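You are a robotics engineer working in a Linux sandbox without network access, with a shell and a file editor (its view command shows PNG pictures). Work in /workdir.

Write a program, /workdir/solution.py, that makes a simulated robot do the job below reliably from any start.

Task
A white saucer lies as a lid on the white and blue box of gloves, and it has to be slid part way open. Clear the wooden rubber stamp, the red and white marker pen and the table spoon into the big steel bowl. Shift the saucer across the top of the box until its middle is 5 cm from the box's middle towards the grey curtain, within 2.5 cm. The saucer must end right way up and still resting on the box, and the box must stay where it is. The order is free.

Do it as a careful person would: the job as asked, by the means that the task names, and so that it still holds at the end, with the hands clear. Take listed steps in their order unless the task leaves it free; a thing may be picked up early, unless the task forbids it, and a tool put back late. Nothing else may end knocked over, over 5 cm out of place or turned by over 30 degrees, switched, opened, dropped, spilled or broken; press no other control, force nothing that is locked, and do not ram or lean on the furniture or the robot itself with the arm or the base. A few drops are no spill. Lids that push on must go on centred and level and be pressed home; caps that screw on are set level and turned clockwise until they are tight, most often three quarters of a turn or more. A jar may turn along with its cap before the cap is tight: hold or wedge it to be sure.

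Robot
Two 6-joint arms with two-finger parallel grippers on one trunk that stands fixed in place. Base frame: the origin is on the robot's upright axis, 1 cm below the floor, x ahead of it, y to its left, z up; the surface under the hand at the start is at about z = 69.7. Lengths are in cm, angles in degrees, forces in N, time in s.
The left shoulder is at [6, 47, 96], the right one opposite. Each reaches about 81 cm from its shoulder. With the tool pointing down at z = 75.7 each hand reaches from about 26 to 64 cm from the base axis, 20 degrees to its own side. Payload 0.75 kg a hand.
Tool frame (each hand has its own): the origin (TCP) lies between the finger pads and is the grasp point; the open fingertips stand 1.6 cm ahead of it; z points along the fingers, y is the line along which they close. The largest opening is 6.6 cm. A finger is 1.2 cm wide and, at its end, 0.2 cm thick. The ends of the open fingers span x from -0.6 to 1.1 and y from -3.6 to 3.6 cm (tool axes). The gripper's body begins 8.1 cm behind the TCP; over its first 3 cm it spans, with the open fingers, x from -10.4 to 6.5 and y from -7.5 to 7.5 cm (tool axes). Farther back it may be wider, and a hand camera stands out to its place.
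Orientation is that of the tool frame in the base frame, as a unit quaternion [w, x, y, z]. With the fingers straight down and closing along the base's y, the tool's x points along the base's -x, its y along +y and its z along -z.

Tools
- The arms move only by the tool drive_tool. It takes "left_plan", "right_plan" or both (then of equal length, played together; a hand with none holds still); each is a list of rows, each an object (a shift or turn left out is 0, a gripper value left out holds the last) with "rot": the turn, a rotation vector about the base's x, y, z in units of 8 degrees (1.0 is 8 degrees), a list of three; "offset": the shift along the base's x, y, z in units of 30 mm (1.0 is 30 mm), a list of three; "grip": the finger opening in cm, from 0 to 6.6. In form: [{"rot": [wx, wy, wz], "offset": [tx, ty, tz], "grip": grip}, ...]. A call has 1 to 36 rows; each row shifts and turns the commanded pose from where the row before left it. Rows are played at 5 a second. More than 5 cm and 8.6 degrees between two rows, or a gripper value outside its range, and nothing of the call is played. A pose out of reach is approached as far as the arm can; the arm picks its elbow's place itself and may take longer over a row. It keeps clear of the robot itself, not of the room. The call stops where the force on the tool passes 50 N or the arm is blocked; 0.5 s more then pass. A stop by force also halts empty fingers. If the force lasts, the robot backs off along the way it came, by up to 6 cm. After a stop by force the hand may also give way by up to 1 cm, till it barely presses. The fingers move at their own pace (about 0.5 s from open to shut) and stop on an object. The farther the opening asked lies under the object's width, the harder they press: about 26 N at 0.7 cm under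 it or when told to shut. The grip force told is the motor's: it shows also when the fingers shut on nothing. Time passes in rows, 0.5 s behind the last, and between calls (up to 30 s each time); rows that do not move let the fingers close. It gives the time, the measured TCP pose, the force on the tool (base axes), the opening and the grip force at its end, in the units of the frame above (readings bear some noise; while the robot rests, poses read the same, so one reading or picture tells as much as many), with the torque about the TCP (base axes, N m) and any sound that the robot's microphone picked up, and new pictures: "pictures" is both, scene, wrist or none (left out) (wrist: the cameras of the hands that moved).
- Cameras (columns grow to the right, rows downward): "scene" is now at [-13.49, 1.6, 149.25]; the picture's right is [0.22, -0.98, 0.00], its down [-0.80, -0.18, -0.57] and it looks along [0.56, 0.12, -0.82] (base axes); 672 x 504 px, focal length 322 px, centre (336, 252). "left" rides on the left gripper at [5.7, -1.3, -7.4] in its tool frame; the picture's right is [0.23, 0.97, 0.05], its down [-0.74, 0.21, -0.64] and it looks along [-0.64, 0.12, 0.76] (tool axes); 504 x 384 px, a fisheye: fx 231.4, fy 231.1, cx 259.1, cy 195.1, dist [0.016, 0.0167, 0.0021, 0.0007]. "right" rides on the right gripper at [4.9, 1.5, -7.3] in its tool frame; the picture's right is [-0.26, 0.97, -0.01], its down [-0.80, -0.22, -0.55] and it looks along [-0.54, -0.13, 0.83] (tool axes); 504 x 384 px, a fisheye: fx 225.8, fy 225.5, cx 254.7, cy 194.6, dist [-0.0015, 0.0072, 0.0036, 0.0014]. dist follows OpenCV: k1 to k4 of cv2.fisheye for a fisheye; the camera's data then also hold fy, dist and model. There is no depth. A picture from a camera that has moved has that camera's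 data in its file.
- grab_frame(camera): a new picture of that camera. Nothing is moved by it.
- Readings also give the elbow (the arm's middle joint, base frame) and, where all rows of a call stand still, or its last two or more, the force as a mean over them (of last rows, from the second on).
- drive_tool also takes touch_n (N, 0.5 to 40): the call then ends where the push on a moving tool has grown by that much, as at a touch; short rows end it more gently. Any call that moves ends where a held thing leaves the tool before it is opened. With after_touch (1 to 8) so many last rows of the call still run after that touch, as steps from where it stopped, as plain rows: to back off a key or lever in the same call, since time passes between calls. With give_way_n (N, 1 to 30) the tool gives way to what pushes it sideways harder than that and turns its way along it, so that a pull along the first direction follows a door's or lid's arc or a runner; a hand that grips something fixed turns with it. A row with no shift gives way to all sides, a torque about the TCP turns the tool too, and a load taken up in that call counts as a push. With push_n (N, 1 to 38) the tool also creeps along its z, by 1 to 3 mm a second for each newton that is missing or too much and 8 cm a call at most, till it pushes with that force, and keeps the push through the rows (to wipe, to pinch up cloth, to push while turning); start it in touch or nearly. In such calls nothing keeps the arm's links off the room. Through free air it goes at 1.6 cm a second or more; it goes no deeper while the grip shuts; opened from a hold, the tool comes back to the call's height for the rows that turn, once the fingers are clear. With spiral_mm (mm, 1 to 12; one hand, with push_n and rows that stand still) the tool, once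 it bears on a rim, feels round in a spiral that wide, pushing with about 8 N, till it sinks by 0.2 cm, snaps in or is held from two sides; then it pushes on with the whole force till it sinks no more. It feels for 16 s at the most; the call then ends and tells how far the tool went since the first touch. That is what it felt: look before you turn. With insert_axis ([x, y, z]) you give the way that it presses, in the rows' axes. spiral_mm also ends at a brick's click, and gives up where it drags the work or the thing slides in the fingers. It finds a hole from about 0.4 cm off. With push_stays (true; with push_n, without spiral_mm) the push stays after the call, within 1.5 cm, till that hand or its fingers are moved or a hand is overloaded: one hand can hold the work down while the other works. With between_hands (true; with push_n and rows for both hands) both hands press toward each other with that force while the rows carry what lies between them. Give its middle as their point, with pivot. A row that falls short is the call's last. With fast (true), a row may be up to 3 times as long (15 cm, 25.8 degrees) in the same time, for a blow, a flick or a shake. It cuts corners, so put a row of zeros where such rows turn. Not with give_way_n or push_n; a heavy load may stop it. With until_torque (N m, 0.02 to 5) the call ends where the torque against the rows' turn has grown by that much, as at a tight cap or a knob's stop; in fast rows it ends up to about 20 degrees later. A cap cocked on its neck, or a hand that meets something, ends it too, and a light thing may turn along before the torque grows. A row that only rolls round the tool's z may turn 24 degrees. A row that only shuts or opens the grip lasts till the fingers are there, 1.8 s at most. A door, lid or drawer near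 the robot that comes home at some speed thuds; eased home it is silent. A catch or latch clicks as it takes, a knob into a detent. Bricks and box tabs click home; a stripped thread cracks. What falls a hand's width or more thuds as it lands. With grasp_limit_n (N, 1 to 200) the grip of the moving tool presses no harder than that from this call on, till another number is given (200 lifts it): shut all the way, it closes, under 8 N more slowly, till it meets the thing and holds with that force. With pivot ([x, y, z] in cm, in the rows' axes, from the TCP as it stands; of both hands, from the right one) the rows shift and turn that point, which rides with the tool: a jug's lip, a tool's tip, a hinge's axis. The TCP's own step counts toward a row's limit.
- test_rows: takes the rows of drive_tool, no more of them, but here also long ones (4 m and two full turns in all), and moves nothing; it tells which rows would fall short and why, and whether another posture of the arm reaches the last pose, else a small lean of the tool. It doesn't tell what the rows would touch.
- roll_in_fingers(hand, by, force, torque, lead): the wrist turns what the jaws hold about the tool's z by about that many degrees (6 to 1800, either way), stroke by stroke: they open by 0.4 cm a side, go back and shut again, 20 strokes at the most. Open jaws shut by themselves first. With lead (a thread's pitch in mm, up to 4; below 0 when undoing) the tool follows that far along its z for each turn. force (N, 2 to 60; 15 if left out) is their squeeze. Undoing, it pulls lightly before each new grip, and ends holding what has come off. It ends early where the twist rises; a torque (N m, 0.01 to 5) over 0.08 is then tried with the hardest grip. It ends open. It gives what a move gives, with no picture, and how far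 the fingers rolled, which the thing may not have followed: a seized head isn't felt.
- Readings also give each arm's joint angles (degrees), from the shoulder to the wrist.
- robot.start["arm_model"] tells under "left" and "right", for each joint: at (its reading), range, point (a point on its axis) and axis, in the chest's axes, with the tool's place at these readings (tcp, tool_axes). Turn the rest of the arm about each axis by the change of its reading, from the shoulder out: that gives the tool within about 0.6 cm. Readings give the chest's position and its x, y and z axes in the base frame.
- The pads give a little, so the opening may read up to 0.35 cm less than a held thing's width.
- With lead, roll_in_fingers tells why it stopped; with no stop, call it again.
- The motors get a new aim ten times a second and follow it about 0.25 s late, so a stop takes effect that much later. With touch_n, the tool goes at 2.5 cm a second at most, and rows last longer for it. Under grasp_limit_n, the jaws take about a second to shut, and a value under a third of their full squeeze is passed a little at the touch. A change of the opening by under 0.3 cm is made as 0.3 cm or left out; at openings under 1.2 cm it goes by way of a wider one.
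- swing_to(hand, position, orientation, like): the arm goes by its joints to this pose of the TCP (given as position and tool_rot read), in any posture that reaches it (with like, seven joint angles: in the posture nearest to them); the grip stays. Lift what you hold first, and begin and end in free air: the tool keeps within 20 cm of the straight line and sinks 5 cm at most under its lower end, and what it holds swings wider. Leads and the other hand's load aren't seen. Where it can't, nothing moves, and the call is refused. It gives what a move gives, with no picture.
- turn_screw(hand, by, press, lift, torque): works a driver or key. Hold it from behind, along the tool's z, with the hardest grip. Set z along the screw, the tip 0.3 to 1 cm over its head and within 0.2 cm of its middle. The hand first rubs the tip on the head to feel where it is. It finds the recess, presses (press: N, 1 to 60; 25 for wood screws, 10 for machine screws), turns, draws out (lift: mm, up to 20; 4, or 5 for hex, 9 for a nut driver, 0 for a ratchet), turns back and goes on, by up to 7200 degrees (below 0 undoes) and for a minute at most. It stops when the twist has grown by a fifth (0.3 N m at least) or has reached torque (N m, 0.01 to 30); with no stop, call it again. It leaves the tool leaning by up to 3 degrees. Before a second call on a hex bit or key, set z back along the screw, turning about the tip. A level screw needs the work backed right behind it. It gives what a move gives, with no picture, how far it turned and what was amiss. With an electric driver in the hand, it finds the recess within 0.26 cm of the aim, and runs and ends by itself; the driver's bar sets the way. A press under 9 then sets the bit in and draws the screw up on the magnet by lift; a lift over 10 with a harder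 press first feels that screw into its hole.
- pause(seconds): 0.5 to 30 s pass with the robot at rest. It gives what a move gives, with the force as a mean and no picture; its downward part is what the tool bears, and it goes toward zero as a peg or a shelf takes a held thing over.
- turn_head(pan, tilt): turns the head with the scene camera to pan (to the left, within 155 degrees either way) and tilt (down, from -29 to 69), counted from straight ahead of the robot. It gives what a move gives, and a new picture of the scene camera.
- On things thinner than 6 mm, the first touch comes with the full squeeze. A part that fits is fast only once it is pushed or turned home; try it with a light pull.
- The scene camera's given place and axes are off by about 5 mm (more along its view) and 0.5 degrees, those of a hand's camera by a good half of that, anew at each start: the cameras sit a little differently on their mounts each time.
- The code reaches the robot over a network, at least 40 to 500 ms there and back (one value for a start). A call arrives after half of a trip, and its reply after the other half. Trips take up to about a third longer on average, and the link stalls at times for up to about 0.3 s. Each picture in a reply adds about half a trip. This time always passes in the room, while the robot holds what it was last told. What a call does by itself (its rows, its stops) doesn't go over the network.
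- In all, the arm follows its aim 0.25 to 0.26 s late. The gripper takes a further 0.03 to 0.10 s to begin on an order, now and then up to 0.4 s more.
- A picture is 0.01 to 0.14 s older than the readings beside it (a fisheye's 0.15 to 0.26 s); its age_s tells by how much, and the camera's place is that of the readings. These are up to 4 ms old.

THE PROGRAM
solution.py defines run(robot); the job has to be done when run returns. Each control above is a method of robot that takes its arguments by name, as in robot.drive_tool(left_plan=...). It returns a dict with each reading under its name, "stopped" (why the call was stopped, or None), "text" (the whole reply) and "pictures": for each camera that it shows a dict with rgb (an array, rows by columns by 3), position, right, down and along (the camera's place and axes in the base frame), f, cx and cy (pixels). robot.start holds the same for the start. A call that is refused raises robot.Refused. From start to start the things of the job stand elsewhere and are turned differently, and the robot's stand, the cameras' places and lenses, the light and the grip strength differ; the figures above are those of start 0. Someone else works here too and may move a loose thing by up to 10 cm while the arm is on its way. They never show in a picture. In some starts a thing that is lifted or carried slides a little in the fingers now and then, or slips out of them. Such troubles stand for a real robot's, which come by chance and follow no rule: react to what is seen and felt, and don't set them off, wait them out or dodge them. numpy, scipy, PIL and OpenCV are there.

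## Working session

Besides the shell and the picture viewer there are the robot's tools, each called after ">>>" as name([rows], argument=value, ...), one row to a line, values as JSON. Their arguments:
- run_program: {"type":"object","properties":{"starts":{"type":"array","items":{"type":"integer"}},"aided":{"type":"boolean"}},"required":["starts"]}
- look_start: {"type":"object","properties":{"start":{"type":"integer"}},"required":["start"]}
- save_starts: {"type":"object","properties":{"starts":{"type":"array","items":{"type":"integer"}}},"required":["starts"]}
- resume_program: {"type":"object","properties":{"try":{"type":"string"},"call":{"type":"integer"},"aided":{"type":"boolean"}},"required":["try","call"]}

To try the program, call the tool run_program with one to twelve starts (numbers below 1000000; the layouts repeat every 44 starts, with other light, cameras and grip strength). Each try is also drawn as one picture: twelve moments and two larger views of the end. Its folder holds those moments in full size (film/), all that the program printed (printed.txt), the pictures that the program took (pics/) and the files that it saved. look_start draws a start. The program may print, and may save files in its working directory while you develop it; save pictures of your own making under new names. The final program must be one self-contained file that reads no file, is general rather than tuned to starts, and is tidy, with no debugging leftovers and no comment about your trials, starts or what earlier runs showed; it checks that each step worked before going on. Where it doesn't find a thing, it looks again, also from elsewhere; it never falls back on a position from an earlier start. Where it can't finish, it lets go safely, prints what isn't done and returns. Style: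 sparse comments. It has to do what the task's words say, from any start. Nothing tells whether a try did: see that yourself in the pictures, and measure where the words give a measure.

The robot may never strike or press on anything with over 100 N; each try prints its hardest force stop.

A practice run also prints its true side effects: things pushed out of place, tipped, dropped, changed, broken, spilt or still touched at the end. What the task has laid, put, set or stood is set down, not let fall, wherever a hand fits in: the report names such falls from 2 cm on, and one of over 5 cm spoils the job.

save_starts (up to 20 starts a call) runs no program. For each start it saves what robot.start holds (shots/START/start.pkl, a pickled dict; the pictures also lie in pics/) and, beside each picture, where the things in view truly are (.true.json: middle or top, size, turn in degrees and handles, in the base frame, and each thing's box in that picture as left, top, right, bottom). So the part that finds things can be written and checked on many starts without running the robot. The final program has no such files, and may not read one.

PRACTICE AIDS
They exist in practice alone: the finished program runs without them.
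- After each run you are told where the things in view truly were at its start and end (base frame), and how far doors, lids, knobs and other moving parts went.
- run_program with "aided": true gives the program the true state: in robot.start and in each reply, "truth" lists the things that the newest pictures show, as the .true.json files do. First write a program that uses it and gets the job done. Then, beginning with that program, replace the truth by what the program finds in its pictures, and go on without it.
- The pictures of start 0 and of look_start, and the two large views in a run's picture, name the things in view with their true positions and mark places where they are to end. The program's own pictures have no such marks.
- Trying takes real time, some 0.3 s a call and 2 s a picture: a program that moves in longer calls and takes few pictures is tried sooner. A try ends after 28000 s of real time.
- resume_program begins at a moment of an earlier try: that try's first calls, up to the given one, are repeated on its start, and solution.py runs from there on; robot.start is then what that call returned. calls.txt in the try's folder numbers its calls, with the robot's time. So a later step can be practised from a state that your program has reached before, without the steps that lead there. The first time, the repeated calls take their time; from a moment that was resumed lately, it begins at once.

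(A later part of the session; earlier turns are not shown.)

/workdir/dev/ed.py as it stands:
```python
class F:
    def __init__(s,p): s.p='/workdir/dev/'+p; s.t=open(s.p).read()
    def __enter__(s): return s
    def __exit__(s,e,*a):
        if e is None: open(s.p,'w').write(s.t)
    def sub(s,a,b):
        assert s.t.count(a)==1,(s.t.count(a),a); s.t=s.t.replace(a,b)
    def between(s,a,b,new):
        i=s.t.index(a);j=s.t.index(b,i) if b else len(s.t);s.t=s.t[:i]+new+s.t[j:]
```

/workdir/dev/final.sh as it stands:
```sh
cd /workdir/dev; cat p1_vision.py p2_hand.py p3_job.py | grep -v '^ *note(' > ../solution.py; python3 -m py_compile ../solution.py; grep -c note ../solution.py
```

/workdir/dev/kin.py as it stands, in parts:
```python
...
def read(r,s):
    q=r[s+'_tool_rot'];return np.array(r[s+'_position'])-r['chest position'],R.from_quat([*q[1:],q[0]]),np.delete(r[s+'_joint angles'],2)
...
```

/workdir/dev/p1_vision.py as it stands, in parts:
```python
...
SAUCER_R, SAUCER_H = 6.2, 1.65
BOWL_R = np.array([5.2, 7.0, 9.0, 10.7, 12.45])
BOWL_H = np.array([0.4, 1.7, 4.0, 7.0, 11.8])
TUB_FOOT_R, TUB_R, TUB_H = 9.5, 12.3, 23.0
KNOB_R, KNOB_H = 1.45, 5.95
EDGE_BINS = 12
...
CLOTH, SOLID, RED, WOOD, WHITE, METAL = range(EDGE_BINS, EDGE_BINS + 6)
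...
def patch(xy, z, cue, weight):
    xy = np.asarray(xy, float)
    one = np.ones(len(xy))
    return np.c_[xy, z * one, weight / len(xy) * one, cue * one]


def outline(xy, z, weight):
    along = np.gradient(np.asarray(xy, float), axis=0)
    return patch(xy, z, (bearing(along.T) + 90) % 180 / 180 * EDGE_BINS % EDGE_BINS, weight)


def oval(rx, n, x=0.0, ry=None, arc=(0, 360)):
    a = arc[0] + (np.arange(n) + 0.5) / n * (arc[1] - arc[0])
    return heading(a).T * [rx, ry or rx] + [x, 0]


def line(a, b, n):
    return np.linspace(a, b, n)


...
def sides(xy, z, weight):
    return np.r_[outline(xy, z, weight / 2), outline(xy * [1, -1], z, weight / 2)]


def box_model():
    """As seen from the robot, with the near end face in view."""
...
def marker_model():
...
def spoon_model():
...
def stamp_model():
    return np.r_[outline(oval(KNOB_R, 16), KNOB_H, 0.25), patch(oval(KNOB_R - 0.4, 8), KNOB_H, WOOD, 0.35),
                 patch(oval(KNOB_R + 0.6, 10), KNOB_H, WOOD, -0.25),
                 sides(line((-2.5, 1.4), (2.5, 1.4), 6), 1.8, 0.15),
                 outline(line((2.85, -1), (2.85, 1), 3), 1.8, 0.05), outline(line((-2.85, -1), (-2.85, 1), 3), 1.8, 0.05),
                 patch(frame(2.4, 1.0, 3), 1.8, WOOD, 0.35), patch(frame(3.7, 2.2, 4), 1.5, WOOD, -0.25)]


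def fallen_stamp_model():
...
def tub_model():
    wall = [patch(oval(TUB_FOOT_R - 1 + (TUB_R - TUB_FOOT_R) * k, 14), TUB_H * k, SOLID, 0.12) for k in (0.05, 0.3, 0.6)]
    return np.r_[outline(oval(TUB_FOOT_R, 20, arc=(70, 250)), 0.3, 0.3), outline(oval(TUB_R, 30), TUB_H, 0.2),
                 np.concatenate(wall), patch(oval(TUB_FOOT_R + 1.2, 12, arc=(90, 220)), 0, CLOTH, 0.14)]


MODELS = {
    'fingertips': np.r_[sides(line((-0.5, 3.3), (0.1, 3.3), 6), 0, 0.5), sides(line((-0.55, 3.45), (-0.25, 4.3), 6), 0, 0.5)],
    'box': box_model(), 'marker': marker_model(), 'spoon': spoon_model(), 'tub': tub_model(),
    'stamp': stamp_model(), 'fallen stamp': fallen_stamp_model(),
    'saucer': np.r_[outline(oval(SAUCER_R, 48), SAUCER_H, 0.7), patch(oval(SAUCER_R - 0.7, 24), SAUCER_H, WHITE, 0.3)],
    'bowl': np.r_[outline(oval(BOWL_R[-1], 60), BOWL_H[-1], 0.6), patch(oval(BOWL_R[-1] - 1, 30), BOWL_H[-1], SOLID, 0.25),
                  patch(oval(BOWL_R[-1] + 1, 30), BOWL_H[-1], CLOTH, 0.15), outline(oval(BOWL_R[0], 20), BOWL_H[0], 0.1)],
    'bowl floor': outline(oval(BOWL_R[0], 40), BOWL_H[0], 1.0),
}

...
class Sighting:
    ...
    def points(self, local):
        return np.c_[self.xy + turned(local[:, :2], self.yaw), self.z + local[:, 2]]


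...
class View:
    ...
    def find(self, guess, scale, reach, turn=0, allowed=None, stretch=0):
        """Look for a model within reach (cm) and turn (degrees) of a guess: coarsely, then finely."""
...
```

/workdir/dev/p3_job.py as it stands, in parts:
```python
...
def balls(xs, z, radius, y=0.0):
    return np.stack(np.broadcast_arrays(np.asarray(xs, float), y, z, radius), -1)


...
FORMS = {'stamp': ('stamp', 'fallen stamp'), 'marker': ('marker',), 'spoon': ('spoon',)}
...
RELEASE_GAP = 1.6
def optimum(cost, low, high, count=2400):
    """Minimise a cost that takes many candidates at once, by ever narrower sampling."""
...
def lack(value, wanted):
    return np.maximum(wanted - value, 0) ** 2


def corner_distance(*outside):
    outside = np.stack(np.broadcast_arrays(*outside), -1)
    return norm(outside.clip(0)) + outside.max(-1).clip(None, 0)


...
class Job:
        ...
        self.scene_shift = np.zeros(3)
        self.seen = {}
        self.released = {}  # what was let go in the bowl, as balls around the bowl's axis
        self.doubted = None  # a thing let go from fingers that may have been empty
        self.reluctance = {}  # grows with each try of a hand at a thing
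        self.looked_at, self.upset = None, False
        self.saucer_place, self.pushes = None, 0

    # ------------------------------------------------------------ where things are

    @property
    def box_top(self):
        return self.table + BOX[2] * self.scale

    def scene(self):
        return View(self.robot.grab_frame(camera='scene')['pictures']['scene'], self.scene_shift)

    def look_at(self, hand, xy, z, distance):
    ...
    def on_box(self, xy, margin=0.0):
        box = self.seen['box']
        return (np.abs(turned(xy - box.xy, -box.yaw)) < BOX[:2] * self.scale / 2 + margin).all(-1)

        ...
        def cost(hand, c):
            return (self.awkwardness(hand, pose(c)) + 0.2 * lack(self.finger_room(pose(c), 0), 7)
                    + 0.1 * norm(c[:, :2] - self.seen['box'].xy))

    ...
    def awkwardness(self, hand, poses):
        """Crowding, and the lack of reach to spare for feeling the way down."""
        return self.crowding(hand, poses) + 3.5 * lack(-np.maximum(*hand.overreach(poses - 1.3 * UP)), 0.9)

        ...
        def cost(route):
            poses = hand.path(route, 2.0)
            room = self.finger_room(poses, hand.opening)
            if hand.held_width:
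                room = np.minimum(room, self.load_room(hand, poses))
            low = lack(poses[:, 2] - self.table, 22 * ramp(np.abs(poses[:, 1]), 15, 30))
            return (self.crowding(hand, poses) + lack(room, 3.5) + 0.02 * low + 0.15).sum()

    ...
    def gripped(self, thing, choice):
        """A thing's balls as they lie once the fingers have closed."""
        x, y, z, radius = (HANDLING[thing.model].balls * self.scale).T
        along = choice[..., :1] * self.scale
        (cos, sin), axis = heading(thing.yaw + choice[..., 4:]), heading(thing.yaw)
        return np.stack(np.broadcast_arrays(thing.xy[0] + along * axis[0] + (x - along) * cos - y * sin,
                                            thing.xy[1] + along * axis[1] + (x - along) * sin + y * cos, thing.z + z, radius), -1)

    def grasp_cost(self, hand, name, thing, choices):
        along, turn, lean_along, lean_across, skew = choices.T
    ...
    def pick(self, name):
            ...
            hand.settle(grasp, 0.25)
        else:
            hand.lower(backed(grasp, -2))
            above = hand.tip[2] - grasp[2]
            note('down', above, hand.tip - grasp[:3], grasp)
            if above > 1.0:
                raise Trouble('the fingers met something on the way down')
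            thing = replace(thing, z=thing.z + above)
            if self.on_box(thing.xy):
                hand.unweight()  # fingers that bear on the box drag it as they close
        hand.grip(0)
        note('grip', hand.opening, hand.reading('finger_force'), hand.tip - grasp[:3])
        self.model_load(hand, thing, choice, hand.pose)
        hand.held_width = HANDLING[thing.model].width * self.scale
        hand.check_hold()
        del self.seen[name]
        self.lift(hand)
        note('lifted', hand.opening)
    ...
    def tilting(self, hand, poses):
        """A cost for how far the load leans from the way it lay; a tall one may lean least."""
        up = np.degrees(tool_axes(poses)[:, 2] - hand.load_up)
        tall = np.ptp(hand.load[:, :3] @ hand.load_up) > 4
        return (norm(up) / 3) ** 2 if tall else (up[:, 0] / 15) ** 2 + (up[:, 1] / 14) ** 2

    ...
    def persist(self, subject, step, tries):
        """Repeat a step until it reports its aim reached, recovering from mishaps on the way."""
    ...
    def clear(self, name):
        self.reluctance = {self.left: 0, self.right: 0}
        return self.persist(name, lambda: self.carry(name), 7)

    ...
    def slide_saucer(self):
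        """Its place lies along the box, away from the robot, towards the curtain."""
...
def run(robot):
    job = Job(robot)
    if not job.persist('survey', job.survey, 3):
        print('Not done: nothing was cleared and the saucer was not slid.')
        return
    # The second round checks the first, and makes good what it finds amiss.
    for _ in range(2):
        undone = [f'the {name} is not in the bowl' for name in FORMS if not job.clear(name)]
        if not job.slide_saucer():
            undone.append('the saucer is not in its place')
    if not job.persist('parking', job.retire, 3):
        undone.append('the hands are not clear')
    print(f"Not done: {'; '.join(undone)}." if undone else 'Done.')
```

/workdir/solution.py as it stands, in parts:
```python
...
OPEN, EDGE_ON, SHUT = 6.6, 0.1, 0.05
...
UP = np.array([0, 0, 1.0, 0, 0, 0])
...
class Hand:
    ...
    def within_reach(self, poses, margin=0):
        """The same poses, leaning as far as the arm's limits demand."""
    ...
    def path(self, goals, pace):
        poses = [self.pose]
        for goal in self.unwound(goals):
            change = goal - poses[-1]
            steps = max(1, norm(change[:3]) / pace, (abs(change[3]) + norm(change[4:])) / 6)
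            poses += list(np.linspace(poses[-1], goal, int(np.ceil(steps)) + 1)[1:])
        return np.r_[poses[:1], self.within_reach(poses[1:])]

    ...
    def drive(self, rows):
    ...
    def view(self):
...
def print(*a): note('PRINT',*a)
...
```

>>> run_program(starts=[147,135,50,46,48,60], aided=true)

```text
start 147: the program ran to its end; ended at 648 s after 334 calls; force stops 0; side effects: none; picture: runs/022_start147/film.png
truly, at the start (base frame, cm): rubber stamp middle [53.6, -8.1, 82.3], turned -4.0 degrees; mixing bowl top [44.7, 16.9, 71.6], turned -18.0 degrees; marker pen middle [62.2, -8.0, 78.7], turned 86.0 degrees; spoon middle [45.3, -7.4, 78.6], turned -91.0 degrees; saucer middle [53.7, -7.4, 78.7], turned -4.0 degrees; box of nitrile gloves middle [53.7, -7.4, 74.5], turned -4.0 degrees; mixed cracker bag middle [47.4, -28.5, 90.0], turned -114.0 degrees; mixed cracker bag middle [51.6, -28.9, 90.6], turned -175.0 degrees; mixed cracker bag middle [45.0, -35.1, 87.7], turned -81.0 degrees; mixed cracker bag middle [46.5, -29.1, 84.3], turned -127.0 degrees; mixed cracker bag middle [50.8, -34.7, 90.0], turned -95.0 degrees; mixed cracker bag middle [54.5, -24.7, 87.8], turned -171.0 degrees; mixed cracker bag middle [48.1, -31.7, 85.1], turned -83.0 degrees; mixed cracker bag middle [50.7, -37.9, 90.9], turned 150.0 degrees; mixed cracker bag middle [51.7, -34.2, 88.1], turned 148.0 degrees; steel mixing bowl middle [44.7, 16.9, 77.4], turned -18.0 degrees
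truly, at the end (base frame, cm): rubber stamp middle [45.3, 14.9, 75.5], turned -60.0 degrees; mixing bowl top [44.1, 17.2, 71.6], turned -18.0 degrees; marker pen middle [42.5, 18.3, 73.8], turned 21.0 degrees; spoon middle [44.3, 17.8, 76.0], turned -125.0 degrees; saucer middle [58.9, -7.5, 78.7], turned -2.0 degrees; box of nitrile gloves middle [54.0, -7.3, 74.5], turned -5.0 degrees; mixed cracker bag middle [45.0, -35.1, 87.7], turned -81.0 degrees; mixed cracker bag middle [50.7, -37.9, 90.9], turned 150.0 degrees; mixed cracker bag middle [50.8, -34.6, 89.9], turned -94.0 degrees; mixed cracker bag middle [46.9, -28.4, 89.9]; mixed cracker bag middle [49.1, -41.5, 86.4], turned -45.0 degrees; mixed cracker bag middle [48.1, -31.7, 85.1], turned -82.0 degrees; mixed cracker bag middle [51.8, -34.2, 88.0], turned 148.0 degrees; mixed cracker bag middle [51.6, -28.9, 90.5], turned -175.0 degrees; mixed cracker bag middle [55.5, -43.1, 89.2], turned 56.0 degrees; mixed cracker bag middle [46.5, -29.2, 84.3], turned -127.0 degrees
truly, parts that move: sealer arm turns from -22 (shut) to 0 (open) degrees: -22 at the start, -22 to -22 on the way, -22 at the end; sealer timer dial turns from -120 (shut) to 120 (open) degrees: -85.7 at the start, -85.7 to -85.7 on the way, -85.7 at the end

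start 135: the program ran to its end; ended at 496 s after 288 calls; force stops 0; side effects: none; picture: runs/022_start135/film.png
truly, at the start (base frame, cm): rubber stamp middle [51.3, -13.7, 80.0], turned -1.0 degrees; mixing bowl top [42.7, 11.9, 69.5], turned -20.0 degrees; marker pen middle [59.6, -13.1, 76.4], turned 89.0 degrees; spoon middle [42.7, -14.0, 76.3], turned -80.0 degrees; saucer middle [51.3, -12.9, 76.4], turned -1.0 degrees; box of nitrile gloves middle [51.3, -12.9, 72.3], turned -1.0 degrees; steel mixing bowl middle [42.7, 11.9, 75.2], turned -20.0 degrees; mixed cracker bag middle [47.6, -30.7, 87.4], turned -111.0 degrees; mixed cracker bag middle [51.8, -31.0, 88.0], turned -173.0 degrees; mixed cracker bag middle [45.6, -37.2, 85.2], turned -78.0 degrees; mixed cracker bag middle [46.8, -31.4, 81.9], turned -124.0 degrees; mixed cracker bag middle [54.4, -26.7, 85.3], turned -168.0 degrees; mixed cracker bag middle [51.4, -36.5, 87.5], turned -96.0 degrees; mixed cracker bag middle [48.5, -33.7, 82.7], turned -80.0 degrees; mixed cracker bag middle [51.4, -39.7, 88.3], turned 151.0 degrees; mixed cracker bag middle [58.5, -34.0, 90.3], turned 3.0 degrees
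truly, at the end (base frame, cm): rubber stamp middle [43.9, 12.0, 73.3], turned -29.0 degrees; mixing bowl top [42.6, 11.8, 69.5], turned -20.0 degrees; marker pen middle [40.9, 11.1, 71.4], turned 151.0 degrees; spoon middle [39.9, 11.4, 74.2], turned 45.0 degrees; saucer middle [56.6, -13.3, 76.4], turned 0.0 degrees; box of nitrile gloves middle [51.7, -12.8, 72.3], turned -2.0 degrees; mixed cracker bag middle [45.6, -37.2, 85.2], turned -78.0 degrees; mixed cracker bag middle [51.4, -39.7, 88.3], turned 151.0 degrees; mixed cracker bag middle [47.6, -30.7, 87.4], turned -111.0 degrees; mixed cracker bag middle [51.4, -36.5, 87.5], turned -96.0 degrees; mixed cracker bag middle [49.9, -43.2, 84.0], turned -41.0 degrees; mixed cracker bag middle [51.8, -31.0, 88.0], turned -173.0 degrees; mixed cracker bag middle [52.1, -36.1, 85.6], turned 151.0 degrees; mixed cracker bag middle [48.5, -33.7, 82.7], turned -80.0 degrees; mixed cracker bag middle [46.8, -31.4, 81.9], turned -124.0 degrees; mixed cracker bag middle [56.1, -38.7, 87.2], turned 2.0 degrees
truly, parts that move: sealer timer dial turns from -120 (shut) to 120 (open) degrees: -85.7 at the start, -85.7 to -85.7 on the way, -85.7 at the end; sealer arm turns from -22 (shut) to 0 (open) degrees: -22 at the start, -22 to -22 on the way, -22 at the end

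start 50: the program ran to its end; ended at 540 s after 268 calls; force stops 0; side effects: none; picture: runs/022_start50/film.png
truly, at the start (base frame, cm): rubber stamp middle [51.1, -15.3, 79.5], turned 0.0 degrees; mixing bowl top [46.2, 13.1, 69.2], turned 15.0 degrees; marker pen middle [59.3, -14.6, 76.0], turned 90.0 degrees; spoon middle [42.5, -13.9, 75.9], turned -91.0 degrees; saucer middle [51.1, -14.5, 76.0], turned 0.0 degrees; box of nitrile gloves middle [51.1, -14.5, 72.0], turned 0.0 degrees; mixed cracker bag middle [51.7, -30.5, 86.9], turned -109.0 degrees; mixed cracker bag middle [55.8, -30.6, 87.4], turned -171.0 degrees; mixed cracker bag middle [51.0, -31.2, 81.4], turned -123.0 degrees; mixed cracker bag middle [49.9, -36.9, 84.8], turned -77.0 degrees; mixed cracker bag middle [58.3, -26.3, 84.9], turned -167.0 degrees; mixed cracker bag middle [55.6, -36.2, 87.0], turned -94.0 degrees; mixed cracker bag middle [52.7, -33.4, 82.3], turned -79.0 degrees; mixed cracker bag middle [56.3, -35.6, 85.1], turned 152.0 degrees; mixed cracker bag middle [55.6, -39.3, 87.8], turned 153.0 degrees; mixed cracker bag middle [62.4, -33.5, 89.9], turned 6.0 degrees
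truly, at the end (base frame, cm): rubber stamp middle [50.3, 13.0, 73.0], turned -67.0 degrees; mixing bowl top [47.8, 13.4, 69.2], turned 14.0 degrees; marker pen middle [45.7, 13.2, 71.3], turned -118.0 degrees; spoon middle [48.7, 15.9, 73.5], turned -104.0 degrees; saucer middle [56.3, -14.2, 76.0], turned 2.0 degrees; box of nitrile gloves middle [51.6, -14.3, 72.0], turned 0.0 degrees; mixed cracker bag middle [49.9, -36.9, 84.8], turned -77.0 degrees; mixed cracker bag middle [55.6, -39.3, 87.8], turned 153.0 degrees; mixed cracker bag middle [51.7, -30.5, 86.9], turned -109.0 degrees; mixed cracker bag middle [55.6, -36.2, 87.0], turned -94.0 degrees; mixed cracker bag middle [54.3, -42.8, 83.5], turned -40.0 degrees; mixed cracker bag middle [52.7, -33.4, 82.3], turned -79.0 degrees; mixed cracker bag middle [55.8, -30.6, 87.5], turned -171.0 degrees; mixed cracker bag middle [51.0, -31.2, 81.4], turned -123.0 degrees; mixed cracker bag middle [51.0, -38.2, 78.5], turned -83.0 degrees; mixed cracker bag middle [60.3, -38.2, 86.7], turned 3.0 degrees
truly, parts that move: sealer timer dial turns from -120 (shut) to 120 (open) degrees: -85.7 at the start, -85.7 to -85.7 on the way, -85.7 at the end; sealer arm turns from -22 (shut) to 0 (open) degrees: -22 at the start, -22 to -22 on the way, -22 at the end

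start 46: the program ran to its end; ended at 528 s after 279 calls; force stops 0; side effects: none; picture: runs/022_start46/film.png
truly, at the start (base frame, cm): rubber stamp middle [49.9, -13.0, 84.7], turned -3.0 degrees; mixing bowl top [46.4, 13.3, 73.6], turned -13.0 degrees; marker pen middle [58.7, -12.6, 80.9], turned 87.0 degrees; spoon middle [41.3, -11.7, 80.8], turned 87.0 degrees; saucer middle [50.0, -12.1, 80.9], turned -3.0 degrees; box of nitrile gloves middle [50.0, -12.1, 76.6], turned -3.0 degrees; mixed cracker bag middle [50.5, -33.1, 92.6], turned -112.0 degrees; steel mixing bowl middle [46.4, 13.3, 79.6], turned -13.0 degrees; mixed cracker bag middle [54.9, -33.4, 93.2], turned -174.0 degrees; mixed cracker bag middle [49.7, -33.8, 86.7], turned -126.0 degrees; mixed cracker bag middle [57.8, -29.0, 90.4], turned -169.0 degrees; mixed cracker bag middle [48.3, -39.9, 90.3], turned -79.0 degrees; mixed cracker bag middle [51.4, -36.3, 87.6], turned -81.0 degrees; mixed cracker bag middle [54.5, -39.3, 92.8], turned -98.0 degrees; mixed cracker bag middle [55.6, -29.6, 84.2], turned -144.0 degrees; mixed cracker bag middle [54.2, -42.7, 93.6], turned 149.0 degrees
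truly, at the end (base frame, cm): rubber stamp middle [48.1, 13.7, 77.6], turned 128.0 degrees; mixing bowl top [46.5, 13.4, 73.6], turned -13.0 degrees; marker pen middle [44.3, 14.3, 76.1], turned -104.0 degrees; spoon middle [47.1, 12.3, 78.3], turned 154.0 degrees; saucer middle [55.5, -11.6, 80.9], turned 6.0 degrees; box of nitrile gloves middle [50.5, -11.7, 76.6], turned -3.0 degrees; mixed cracker bag middle [48.3, -39.9, 90.3], turned -79.0 degrees; mixed cracker bag middle [50.5, -33.1, 92.6], turned -112.0 degrees; mixed cracker bag middle [54.2, -42.7, 93.6], turned 149.0 degrees; mixed cracker bag middle [54.5, -39.3, 92.8], turned -98.0 degrees; mixed cracker bag middle [51.4, -36.3, 87.6], turned -81.0 degrees; mixed cracker bag middle [49.7, -33.8, 86.7], turned -126.0 degrees; mixed cracker bag middle [52.7, -46.4, 89.0], turned -43.0 degrees; mixed cracker bag middle [54.9, -33.4, 93.2], turned -174.0 degrees; mixed cracker bag middle [49.4, -41.3, 83.6], turned -86.0 degrees; mixed cracker bag middle [59.3, -41.7, 92.4], turned 0.0 degrees
truly, parts that move: sealer arm turns from -22 (shut) to 0 (open) degrees: -22 at the start, -22 to -22 on the way, -22 at the end; sealer timer dial turns from -120 (shut) to 120 (open) degrees: -85.7 at the start, -85.7 to -85.7 on the way, -85.7 at the end

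start 48: the program ran to its end; ended at 491 s after 239 calls; force stops 0; side effects: none; picture: runs/022_start48/film.png
truly, at the start (base frame, cm): rubber stamp middle [51.7, -5.5, 85.6], turned -5.0 degrees; mixing bowl top [46.2, 18.2, 74.6], turned -3.0 degrees; marker pen middle [60.4, -5.4, 81.9], turned 85.0 degrees; spoon middle [42.5, -4.4, 81.8], turned -85.0 degrees; saucer middle [51.7, -4.6, 81.9], turned -5.0 degrees; box of nitrile gloves middle [51.7, -4.6, 77.6], turned -5.0 degrees; mixed cracker bag middle [48.1, -28.1, 93.5], turned -115.0 degrees; mixed cracker bag middle [52.5, -28.6, 94.1], turned -176.0 degrees; mixed cracker bag middle [47.2, -28.7, 87.7], turned -128.0 degrees; mixed cracker bag middle [45.6, -34.8, 91.2], turned -81.0 degrees; steel mixing bowl middle [46.2, 18.2, 80.6], turned -3.0 degrees; mixed cracker bag middle [55.5, -24.2, 91.3], turned -172.0 degrees; mixed cracker bag middle [48.8, -31.3, 88.5], turned -83.0 degrees; mixed cracker bag middle [51.6, -34.4, 93.5], turned -96.0 degrees; mixed cracker bag middle [53.2, -24.8, 85.2], turned -147.0 degrees; mixed cracker bag middle [51.5, -37.8, 94.4], turned 149.0 degrees
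truly, at the end (base frame, cm): rubber stamp middle [48.1, 18.9, 78.6], turned 2.0 degrees; mixing bowl top [46.2, 18.2, 74.6], turned -3.0 degrees; marker pen middle [44.2, 19.0, 77.1], turned 78.0 degrees; spoon middle [44.9, 20.7, 79.1], turned -64.0 degrees; saucer middle [57.0, -5.1, 81.9], turned 4.0 degrees; box of nitrile gloves middle [52.2, -4.8, 77.6], turned -4.0 degrees; mixed cracker bag middle [45.6, -34.8, 91.2], turned -81.0 degrees; mixed cracker bag middle [51.5, -37.8, 94.4], turned 149.0 degrees; mixed cracker bag middle [51.6, -34.4, 93.5], turned -96.0 degrees; mixed cracker bag middle [48.1, -28.1, 93.5], turned -115.0 degrees; mixed cracker bag middle [49.7, -41.4, 89.9], turned -45.0 degrees; mixed cracker bag middle [48.8, -31.3, 88.5], turned -83.0 degrees; mixed cracker bag middle [47.2, -28.7, 87.7], turned -128.0 degrees; mixed cracker bag middle [46.7, -36.2, 84.5], turned -88.0 degrees; mixed cracker bag middle [52.5, -28.6, 94.1], turned -176.0 degrees; mixed cracker bag middle [56.2, -43.1, 92.7], turned 55.0 degrees
truly, parts that move: sealer arm turns from -22 (shut) to 0 (open) degrees: -22 at the start, -22 to -22 on the way, -22 at the end; sealer timer dial turns from -120 (shut) to 120 (open) degrees: -85.7 at the start, -85.7 to -85.7 on the way, -85.7 at the end

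start 60: the program ran to its end; ended at 506 s after 270 calls; force stops 0; side effects: none; picture: runs/022_start60/film.png
truly, at the start (base frame, cm): rubber stamp middle [50.5, -8.2, 79.0], turned -3.0 degrees; mixing bowl top [48.4, 12.7, 68.9], turned 15.0 degrees; marker pen middle [58.5, -7.9, 75.6], turned 87.0 degrees; spoon middle [41.6, -6.9, 75.5], turned -94.0 degrees; saucer middle [50.6, -7.5, 75.6], turned -3.0 degrees; box of nitrile gloves middle [50.6, -7.5, 71.6], turned -3.0 degrees; mixed cracker bag middle [51.4, -30.2, 86.2], turned -112.0 degrees; mixed cracker bag middle [55.5, -30.5, 86.7], turned -173.0 degrees; mixed cracker bag middle [50.7, -30.8, 80.9], turned -125.0 degrees; mixed cracker bag middle [58.1, -26.4, 84.2], turned -170.0 degrees; mixed cracker bag middle [49.4, -36.4, 84.1], turned -79.0 degrees; mixed cracker bag middle [55.1, -35.8, 86.4], turned -97.0 degrees; mixed cracker bag middle [52.3, -33.1, 81.7], turned -81.0 degrees; steel mixing bowl middle [48.4, 12.7, 74.4], turned 15.0 degrees; mixed cracker bag middle [56.0, -27.0, 78.6], turned -144.0 degrees; mixed cracker bag middle [55.0, -39.0, 87.1], turned 149.0 degrees
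truly, at the end (base frame, cm): rubber stamp middle [50.6, 11.9, 72.6], turned 127.0 degrees; mixing bowl top [48.5, 12.6, 68.9], turned 15.0 degrees; marker pen middle [47.0, 14.1, 70.9], turned -102.0 degrees; spoon middle [49.9, 14.2, 73.3], turned -108.0 degrees; saucer middle [55.8, -7.2, 75.6], turned 2.0 degrees; box of nitrile gloves middle [50.8, -7.3, 71.6], turned -3.0 degrees; mixed cracker bag middle [49.4, -36.4, 84.1], turned -79.0 degrees; mixed cracker bag middle [55.0, -39.0, 87.1], turned 149.0 degrees; mixed cracker bag middle [51.4, -30.2, 86.2], turned -112.0 degrees; mixed cracker bag middle [55.1, -35.8, 86.4], turned -97.0 degrees; mixed cracker bag middle [53.4, -42.3, 82.9], turned -43.0 degrees; mixed cracker bag middle [52.3, -33.1, 81.7], turned -81.0 degrees; mixed cracker bag middle [55.5, -30.5, 86.7], turned -173.0 degrees; mixed cracker bag middle [50.7, -30.8, 80.9], turned -125.0 degrees; mixed cracker bag middle [59.5, -43.6, 85.4], turned 59.0 degrees; mixed cracker bag middle [50.4, -37.7, 78.0], turned -86.0 degrees
truly, parts that move: sealer arm turns from -22 (shut) to 0 (open) degrees: -22 at the start, -22 to -22 on the way, -22 at the end; sealer timer dial turns from -120 (shut) to 120 (open) degrees: -85.7 at the start, -85.7 to -85.7 on the way, -85.7 at the end
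```

```bash
cd /workdir/dev && python3 ev.py '022_*'; for r in ../runs/022_*; do echo $r; grep -h -E '^[0-9]+ (unweight|grip|plan) ' $r/notes.txt | cut -c1-34 | tr '\n' '|'; echo; done
```

```text
== 022_start46 TRUE 1.08 73.2 | 23 plan stamp r  | 57 plan stamp l  | 90 plan marker r | 106 *box [0.3,0.2,0.0] t0 | 130 plan marker l | 161 *marker [0.6,-0.4,-0.3] t60 | 162 *stamp [0.6,-0.1,0.0] t0 | 162 *marker [3.1,-2.2,-2.4] t47 | 166 plan spoon r  | 203 plan spoon l  | 246 *spoon [0.0,-0.2,-2.6] t27 | 251 way [5.23 -0.21] | 279 way [-0.23 -0.35] | 279 way [-0.23 -0.35] | 279 PRINT Done.
== 022_start48 TRUE 1.07 74.2 | 21 plan stamp r  | 49 plan stamp l  | 79 plan marker r | 97 *box [0.3,0.1,0.0] t0 | 122 plan marker l | 152 *marker [0.2,1.8,-1.5] t29 | 157 plan spoon l  | 176 *box [0.1,-0.3,0.0] t0 | 206 *spoon [-1.2,2.9,-1.3] t28 | 211 way [5.6 -0.32] | 239 way [-0. -0.11] | 239 way [-0. -0.11] | 239 PRINT Done.
== 022_start50 TRUE 1.00 68.8 | 19 plan stamp r  | 46 plan stamp l  | 82 plan marker r | 97 *box [0.4,0.2,0.0] t0 | 123 plan marker l | 152 *marker [0.6,0.0,-1.5] t17 | 157 plan spoon r  | 197 plan spoon l  | 228 *marker [0.1,0.6,0.0] t17 | 230 *bowl [0.2,0.7,0.0] t0 | 231 *marker [0.7,0.1,-0.1] t12 | 235 *bowl [0.6,0.2,0.0] t0 | 236 *stamp [0.9,-0.5,0.0] t0 | 236 *marker [0.8,-0.3,0.1] t16 | 236 *spoon [1.2,0.7,-1.5] t31 | 236 *bowl [0.8,-0.6,0.0] t0 | 241 way [5.07 0.05] | 268 way [0.27 -0.21] | 268 way [0.27 -0.21] | 268 PRINT Done.
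== 022_start60 TRUE 0.99 68.5 | 20 plan stamp r  | 47 plan stamp l  | 83 plan marker r | 123 plan marker l | 156 *marker [0.7,0.0,-0.6] t35 | 157 *marker [2.6,0.0,-1.3] t145 | 161 plan spoon r  | 199 plan spoon l  | 236 *spoon [-0.1,1.3,-2.2] t34 | 241 way [5.22 -0.4 ] | 270 way [-0.12 -0.47] | 270 way [-0.12 -0.47] | 270 PRINT Done.
== 022_start135 TRUE 1.02 69.1 | 20 plan stamp r  | 46 plan stamp l  | 84 plan marker r | 95 *saucer [-0.1,-0.1,0.4] t8 | 100 *saucer [-0.3,-0.2,-0.5] t1 | 128 plan marker l | 159 *marker [0.9,0.4,-0.6] t48 | 160 *marker [0.9,1.1,-0.5] t73 | 168 plan spoon r  | 187 *saucer [-0.6,-0.2,0.1] t0 | 190 *box [0.4,0.1,0.0] t0 | 210 plan spoon l  | 252 *spoon [0.0,-0.2,-0.1] t35 | 257 way [6.08 0.23] | 288 way [-0.06 0.23] | 288 way [-0.06 0.23] | 288 PRINT Done.
== 022_start147 TRUE 1.05 71.2 | 22 plan stamp r  | 54 plan stamp l  | 97 plan marker r | 137 plan marker l | 140 *marker [6.7,-7.5,-0.1] t178 | 141 PRINT marker: it is no longer there | 144 plan marker r | 180 plan marker l | 206 *stamp [-0.7,0.2,0.0] t0 | 206 *bowl [-0.7,0.2,0.0] t0 | 210 *marker [1.3,-2.6,-2.0] t121 | 214 plan spoon r  | 235 *box [0.3,0.1,-0.1] t0 | 260 plan spoon l  | 301 *marker [1.1,-0.9,-0.3] t87 | 302 *spoon [0.4,0.6,-0.3] t8 | 306 way [4.96 -0.51] | 334 way [-0.1 -0.37] | 334 way [-0.1 -0.37] | 334 PRINT Done.
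../runs/022_start135
20 plan stamp r [  0.  146.9   4.9|29 grip 2.61 33.00 [-0.05 -0.08 -0|46 plan stamp l [  0.  120.8  -1.2|56 grip 2.71 33.10 [-0.07 -0.12  0|84 plan marker r [  2.9  -9.7 -18.|102 unweight -0.01 -3.60|103 unweight -0.01 -3.30|104 unweight -0.01 -4.90|105 unweight 0.02 -6.10|106 unweight 0.01 -6.50|107 grip 1.85 33.10 [0.05 0.23 0.0|128 plan marker l [  1.5 127.  -15|146 grip 1.52 32.90 [ 0.24 -0.41 -|168 plan spoon r [-2.8 64.9 -5.6 -|185 unweight 0.03 -1.30|186 unweight 0.04 -2.40|187 unweight 0.04 -3.20|188 unweight 0.04 -4.20|189 unweight 0.04 -5.90|190 grip 0.86 33.20 [-0.07 -0.09  |210 plan spoon l [ -2.6  12.9 -12.|228 grip 0.76 33.40 [ 0.23 -0.49  |
../runs/022_start147
22 plan stamp r [   0.  -170.8    |36 grip 2.74 23.60 [-0.01  0.21 -0|54 plan stamp l [   0.  -139.     |65 grip 2.81 24.00 [-0.01 -0.09  0|97 plan marker r [-4.3 78.9 -6.7 2|114 unweight 0.01 0.00|115 unweight 0.07 -3.00|116 grip 1.58 24.10 [-0.04 -0.08  |137 plan marker l [ -2.8 -25.7 -11|144 plan marker r [   0.9 -168.3  |163 grip 1.58 23.60 [-0.06  0.2   |180 plan marker l [ -0.3 -76.3  -3|196 grip 1.58 23.90 [ 0.09 -0.33  |214 plan spoon r [ -2.8 -75.1  -1.|236 unweight 0.04 -2.40|237 unweight 0.04 -0.90|238 unweight 0.03 -2.40|239 unweight 0.03 -3.00|240 unweight 0.03 -3.10|241 grip 0.76 24.80 [ 0.02 -0.18  |260 plan spoon l [ -2.1 -49.1  -6.|278 grip 0.83 23.90 [-0.02 -0.34  |
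../runs/022_start46
23 plan stamp r [  0.  106.8   0. |41 grip 2.82 32.80 [-0.1   0.06 -0|57 plan stamp l [ 0.  74.8  1.5 -0|67 grip 2.92 33.20 [ 0.07 -0.04  0|90 plan marker r [ -0.5  73.5 -15.|108 unweight 0.01 -2.80|109 unweight 0.03 -0.70|110 unweight 0.02 -3.70|111 unweight 0.04 -4.00|112 grip 1.61 32.90 [ 0.47  0.4  -|130 plan marker l [  -0.1 -151.4  |148 grip 1.61 33.90 [ 0.14 -0.34  |166 plan spoon r [ -2.8 -54.5  -7.|183 unweight 0.01 -4.20|184 unweight 0.03 -5.20|185 unweight 0.04 -6.50|186 grip 0.93 33.40 [-0.01  0.2  -|203 plan spoon l [  -2.8 -154.3   |223 grip 0.92 32.70 [ 0.22 -0.24  |
../runs/022_start48
21 plan stamp r [   0.  -167.9   1|31 grip 2.83 33.70 [ 0.18  0.21 -0|49 plan stamp l [   0.  -140.8   -|58 grip 2.88 33.10 [-0.04 -0.04 -0|79 plan marker r [ -3.9 -61.7 -11.|99 unweight 0.01 -2.30|100 unweight 0.02 -0.60|101 unweight 0.01 -4.50|102 unweight 0.02 -6.50|103 unweight 0.06 -2.20|104 grip 1.61 33.00 [0.3  0.26 0.0|122 plan marker l [  -1.5 -120.3  |139 grip 1.61 32.80 [ 0.02  0.02 -|157 plan spoon l [  -2.8 -155.7   |178 unweight -0.00 -1.10|179 unweight -0.04 0.60|180 unweight -0.04 -3.00|181 unweight -0.00 -3.80|182 unweight 0.01 -2.90|183 grip 0.98 32.70 [ 0.06 -0.11 -|
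../runs/022_start50
19 plan stamp r [ 0.  78.2  7.1  4|28 grip 2.60 33.30 [ 0.02  0.04 -0|46 plan stamp l [  0.  111.4   0.7|59 grip 2.56 33.10 [ 0.   -0.07 -0|82 plan marker r [  4.  -12.8 -17.|99 unweight 0.02 -3.30|100 unweight 0.03 -3.60|101 unweight 0.04 -5.80|102 grip 1.85 32.30 [0.36 0.43 0.2|123 plan marker l [  2.2 151.3 -12|139 grip 1.58 32.60 [ 0.03 -0.26  |157 plan spoon r [-2.7 20.7 -0.3 -|174 unweight 0.02 -1.20|175 unweight 0.02 -2.40|176 unweight 0.02 -3.20|177 unweight 0.02 -2.10|178 unweight -0.00 -5.60|179 grip 0.82 33.30 [-0.03  0.02  |197 plan spoon l [-2.3 70.1 -7.6 -|214 grip 0.59 33.00 [ 0.16 -0.25  |
../runs/022_start60
20 plan stamp r [   0.  -101.4    |30 grip 2.53 30.60 [ 0.08  0.18 -0|47 plan stamp l [  0.  134.1   0.4|58 grip 2.60 29.90 [ 0.13 -0.15  0|83 plan marker r [ -4.3 -66.2 -12.|100 unweight 0.00 -5.10|101 unweight 0.00 -5.90|102 unweight 0.02 -6.60|103 unweight 0.02 -6.80|104 unweight 0.27 -7.50|105 grip 1.43 30.30 [0.49 0.14 0.5|123 plan marker l [  0.4 161.3  -0|143 grip 1.45 29.80 [ 0.19 -0.28  |161 plan spoon r [ -1.6 -43.5   3.|179 unweight 0.18 -2.00|180 grip 0.77 29.30 [0.29 0.52 0.0|199 plan spoon l [-2.3 22.7 -5.3 -|215 grip 0.66 29.70 [ 0.23 -0.2   |
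```

```bash
cd /workdir/dev && cat > e51.py <<'EOF'
from ed import F
with F('p3_job.py') as f:
    f.sub('''            if self.on_box(thing.xy):
''','''            if name == 'spoon' and self.on_box(thing.xy):
''')
EOF
python3 e51.py && sh final.sh; cd ..; awk 'length>120{print FILENAME":"NR": "length}' solution.py | tr '\n' ' '; echo; (python3 -m pyflakes solution.py || true) 2>&1 | head; python3 - <<'EOF'
import ast,collections,re
src=open('/workdir/solution.py').read();t=ast.parse(src)
names=set()
for n in ast.walk(t):
    if isinstance(n,(ast.FunctionDef,ast.ClassDef)): names.add(n.name)
    if isinstance(n,ast.Name) and isinstance(n.ctx,ast.Store): names.add(n.id)
    if isinstance(n,ast.Attribute) and isinstance(n.ctx,ast.Store): names.add(n.attr)
print([n for n in names if len(re.findall(r'\b'+n+r'\b',src))<2])
for f in ast.walk(t):
    if isinstance(f,ast.FunctionDef):
        st={n.id for n in ast.walk(f) if isinstance(n,ast.Name) and isinstance(n.ctx,ast.Store)}|{a.arg for a in f.args.args}
        ld={n.id for n in ast.walk(f) if isinstance(n,ast.Name) and isinstance(n.ctx,ast.Load)}
        if st-ld-{'_','self'}: print(f.name,st-ld-{'_','self'})
EOF
awk 'length>120' solution.py
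```

```text
0
solution.py:123: 122 solution.py:139: 121 solution.py:145: 126 solution.py:149: 123 solution.py:150: 122 solution.py:260: 123 solution.py:554: 123 solution.py:676: 125 solution.py:729: 125 solution.py:778: 123 solution.py:882: 130 solution.py:988: 121 solution.py:1012: 121 solution.py:1055: 124 solution.py:1173: 128 
python3.13: No module named pyflakes
[]
                 outline(line((2.85, -1), (2.85, 1), 3), 1.8, 0.05), outline(line((-2.85, -1), (-2.85, 1), 3), 1.8, 0.05),
    wall = [patch(oval(TUB_FOOT_R - 1 + (TUB_R - TUB_FOOT_R) * k, 14), TUB_H * k, SOLID, 0.12) for k in (0.05, 0.3, 0.6)]
    'fingertips': np.r_[sides(line((-0.5, 3.3), (0.1, 3.3), 6), 0, 0.5), sides(line((-0.55, 3.45), (-0.25, 4.3), 6), 0, 0.5)],
    'bowl': np.r_[outline(oval(BOWL_R[-1], 60), BOWL_H[-1], 0.6), patch(oval(BOWL_R[-1] - 1, 30), BOWL_H[-1], SOLID, 0.25),
                  patch(oval(BOWL_R[-1] + 1, 30), BOWL_H[-1], CLOTH, 0.15), outline(oval(BOWL_R[0], 20), BOWL_H[0], 0.1)],
            cue = np.where(model[:, 4] < EDGE_BINS, np.round(model[:, 4] + yaw / 180 * EDGE_BINS) % EDGE_BINS, model[:, 4])
                             np.r_[balls([2.25, -0.3], 1.45, [KNOB_R, 0.9]), balls([-2.5] * 3, 1.4, 1.4, [-1.6, 0, 1.6])]),
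        plans = [(hand, *optimum(lambda c: cost(hand, c), (24, -26, -60), (44, 20, 60))) for hand in (self.right, self.left)]
                found.append(view.find(guess, self.scale, np.ptp(area, axis=0) / 2, 90 if form == 'stamp' else 180, allowed))
                far.append(corner_distance(r - np.interp(z / s, [0, TUB_H], [TUB_FOOT_R, TUB_R]) * s, z - TUB_H * s) - 1.5)
                                            thing.xy[1] + along * axis[1] + (x - along) * sin + y * cos, thing.z + z, radius), -1)
            levels = [hand.within_reach(hand.pose + np.pad(shifts, ((0, 0), (0, 4))) + rise * UP) for rise in (5, 8, 11)]
        hand.drive([{'grip': float(min(OPEN, hand.opening + gap))} for gap in (0.4, 0.8, 1.2, RELEASE_GAP, RELEASE_GAP)])
            return (self.awkwardness(hand, poses) + 1.5 * (points[..., 2].mean(-1) - self.table) + self.tilting(hand, poses)
        plans = [(hand, *optimum(lambda c: cost(hand, c), (-180, -35, -15), (180, 35, 15))) for hand in (self.right, self.left)]
```

```bash
cd /workdir/dev && cp ../solution.py before_tidy.py && cat > e52.py <<'EOF'
from ed import F
with F('p1_vision.py') as f:
    f.sub('''1.8, 0.05), outline(line((-2.85, -1)''','''1.8, 0.05),
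                 outline(line((-2.85, -1)''')
    f.sub(''', SOLID, 0.12) for k in (0.05, 0.3, 0.6)]''',''', SOLID, 0.12)
            for k in (0.05, 0.3, 0.6)]''')
    f.sub('''MODELS = {
    'fingertips': np.r_[sides(line((-0.5, 3.3), (0.1, 3.3), 6), 0, 0.5), sides(line((-0.55, 3.45), (-0.25, 4.3), 6), 0, 0.5)],
    'box': box_model(), 'marker': marker_model(), 'spoon': spoon_model(), 'tub': tub_model(),
    'stamp': stamp_model(), 'fallen stamp': fallen_stamp_model(),
    'saucer': np.r_[outline(oval(SAUCER_R, 48), SAUCER_H, 0.7), patch(oval(SAUCER_R - 0.7, 24), SAUCER_H, WHITE, 0.3)],
    'bowl': np.r_[outline(oval(BOWL_R[-1], 60), BOWL_H[-1], 0.6), patch(oval(BOWL_R[-1] - 1, 30), BOWL_H[-1], SOLID, 0.25),
                  patch(oval(BOWL_R[-1] + 1, 30), BOWL_H[-1], CLOTH, 0.15), outline(oval(BOWL_R[0], 20), BOWL_H[0], 0.1)],
    'bowl floor': outline(oval(BOWL_R[0], 40), BOWL_H[0], 1.0),
}''','''def bowl_model():
    r, h = BOWL_R[-1], BOWL_H[-1]
    return np.r_[outline(oval(r, 60), h, 0.6), patch(oval(r - 1, 30), h, SOLID, 0.25),
                 patch(oval(r + 1, 30), h, CLOTH, 0.15), outline(oval(BOWL_R[0], 20), BOWL_H[0], 0.1)]


def saucer_model():
    return np.r_[outline(oval(SAUCER_R, 48), SAUCER_H, 0.7), patch(oval(SAUCER_R - 0.7, 24), SAUCER_H, WHITE, 0.3)]


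def fingertips_model():
    return np.r_[sides(line((-0.5, 3.3), (0.1, 3.3), 6), 0, 0.5), sides(line((-0.55, 3.45), (-0.25, 4.3), 6), 0, 0.5)]


MODELS = {
    'box': box_model(), 'saucer': saucer_model(), 'tub': tub_model(), 'fingertips': fingertips_model(),
    'marker': marker_model(), 'spoon': spoon_model(), 'stamp': stamp_model(), 'fallen stamp': fallen_stamp_model(),
    'bowl': bowl_model(), 'bowl floor': outline(oval(BOWL_R[0], 40), BOWL_H[0], 1.0),
}''')
    f.sub('''            cue = np.where(model[:, 4] < EDGE_BINS, np.round(model[:, 4] + yaw / 180 * EDGE_BINS) % EDGE_BINS, model[:, 4])
''','''            cue = model[:, 4]
            cue = np.where(cue < EDGE_BINS, np.round(cue + yaw / 180 * EDGE_BINS) % EDGE_BINS, cue)
''')
with F('p3_job.py') as f:
    f.sub('''[KNOB_R, 0.9]), balls([-2.5] * 3''','''[KNOB_R, 0.9]),
                                   balls([-2.5] * 3''')
    f.sub('''        plans = [(hand, *optimum(lambda c: cost(hand, c), (24, -26, -60), (44, 20, 60))) for hand in (self.right, self.left)]
        hand, spot, _ = min(plans, key=lambda plan: plan[2])
''','''        hand, spot, _ = self.best_hand(cost, (24, -26, -60), (44, 20, 60))
''')
    f.sub('''        plans = [(hand, *optimum(lambda c: cost(hand, c), (-180, -35, -15), (180, 35, 15))) for hand in (self.right, self.left)]
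        hand, choice, total = min(plans, key=lambda plan: plan[2])
''','''        hand, choice, total = self.best_hand(cost, (-180, -35, -15), (180, 35, 15))
''')
    f.sub('''    # ------------------------------------------------------------ where things are
''','''    def best_hand(self, cost, low, high):
        plans = [(hand, *optimum(lambda c: cost(hand, c), low, high)) for hand in (self.right, self.left)]
        return min(plans, key=lambda plan: plan[2])

    # ------------------------------------------------------------ where things are
''')
    f.sub('''                found.append(view.find(guess, self.scale, np.ptp(area, axis=0) / 2, 90 if form == 'stamp' else 180, allowed))
''','''                turn = 90 if form == 'stamp' else 180
                found.append(view.find(guess, self.scale, np.ptp(area, axis=0) / 2, turn, allowed))
''')
    f.sub('''                far.append(corner_distance(r - np.interp(z / s, [0, TUB_H], [TUB_FOOT_R, TUB_R]) * s, z - TUB_H * s) - 1.5)
''','''                wall = r - np.interp(z / s, [0, TUB_H], [TUB_FOOT_R, TUB_R]) * s
                far.append(corner_distance(wall, z - TUB_H * s) - 1.5)
''')
    f.sub('''        return np.stack(np.broadcast_arrays(thing.xy[0] + along * axis[0] + (x - along) * cos - y * sin,
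                                            thing.xy[1] + along * axis[1] + (x - along) * sin + y * cos, thing.z + z, radius), -1)
''','''        return np.stack(np.broadcast_arrays(thing.xy[0] + along * axis[0] + (x - along) * cos - y * sin,
                                            thing.xy[1] + along * axis[1] + (x - along) * sin + y * cos,
                                            thing.z + z, radius), -1)
''')
    f.sub('''            levels = [hand.within_reach(hand.pose + np.pad(shifts, ((0, 0), (0, 4))) + rise * UP) for rise in (5, 8, 11)]
''','''            aside = hand.pose + np.pad(shifts, ((0, 0), (0, 4)))
            levels = [hand.within_reach(aside + rise * UP) for rise in (5, 8, 11)]
''')
    f.sub('''        hand.drive([{'grip': float(min(OPEN, hand.opening + gap))} for gap in (0.4, 0.8, 1.2, RELEASE_GAP, RELEASE_GAP)])
''','''        gaps = 0.4, 0.8, 1.2, RELEASE_GAP, RELEASE_GAP
        hand.drive([{'grip': float(min(OPEN, hand.opening + gap))} for gap in gaps])
''')
    f.sub('''            return (self.awkwardness(hand, poses) + 1.5 * (points[..., 2].mean(-1) - self.table) + self.tilting(hand, poses)
                    + 3 * lack(room, 1.0)''','''            return (self.awkwardness(hand, poses) + 1.5 * (points[..., 2].mean(-1) - self.table)
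                    + self.tilting(hand, poses) + 3 * lack(room, 1.0)''')
    f.sub('''    if not job.persist('survey', job.survey, 3):
        print('Not done: nothing was cleared and the saucer was not slid.')
        return
    # The second round checks the first, and makes good what it finds amiss.
    for _ in range(2):
        undone = [f'the {name} is not in the bowl' for name in FORMS if not job.clear(name)]
        if not job.slide_saucer():
            undone.append('the saucer is not in its place')
''','''    undone = ['nothing was cleared', 'the saucer was not slid']
    if job.persist('survey', job.survey, 3):
        # The second round checks the first, and makes good what it finds amiss.
        for _ in range(2):
            undone = [f'the {name} is not in the bowl' for name in FORMS if not job.clear(name)]
            if not job.slide_saucer():
                undone.append('the saucer is not in its place')
''')
EOF
python3 e52.py && sh final.sh; cd ..; awk 'length>120{print FILENAME":"NR": "length}' solution.py; wc -l solution.py; grep -n -i -E 'truth|pickle|open\(|trial[^s]|start [0-9]|debug' solution.py; cd dev; python3 - <<'EOF'
import sys; sys.path.insert(0,'/workdir')
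import solution as a, before_tidy as b, numpy as np
print(all(np.array_equal(a.MODELS[k],b.MODELS[k]) for k in b.MODELS), set(a.MODELS)==set(b.MODELS))
EOF
```

```text
0
1250 solution.py
252:        """The best place of a model near centre for each trial (z, scale, yaw)."""
262:        places = [spots(*trial) for trial in trials]
True True
```

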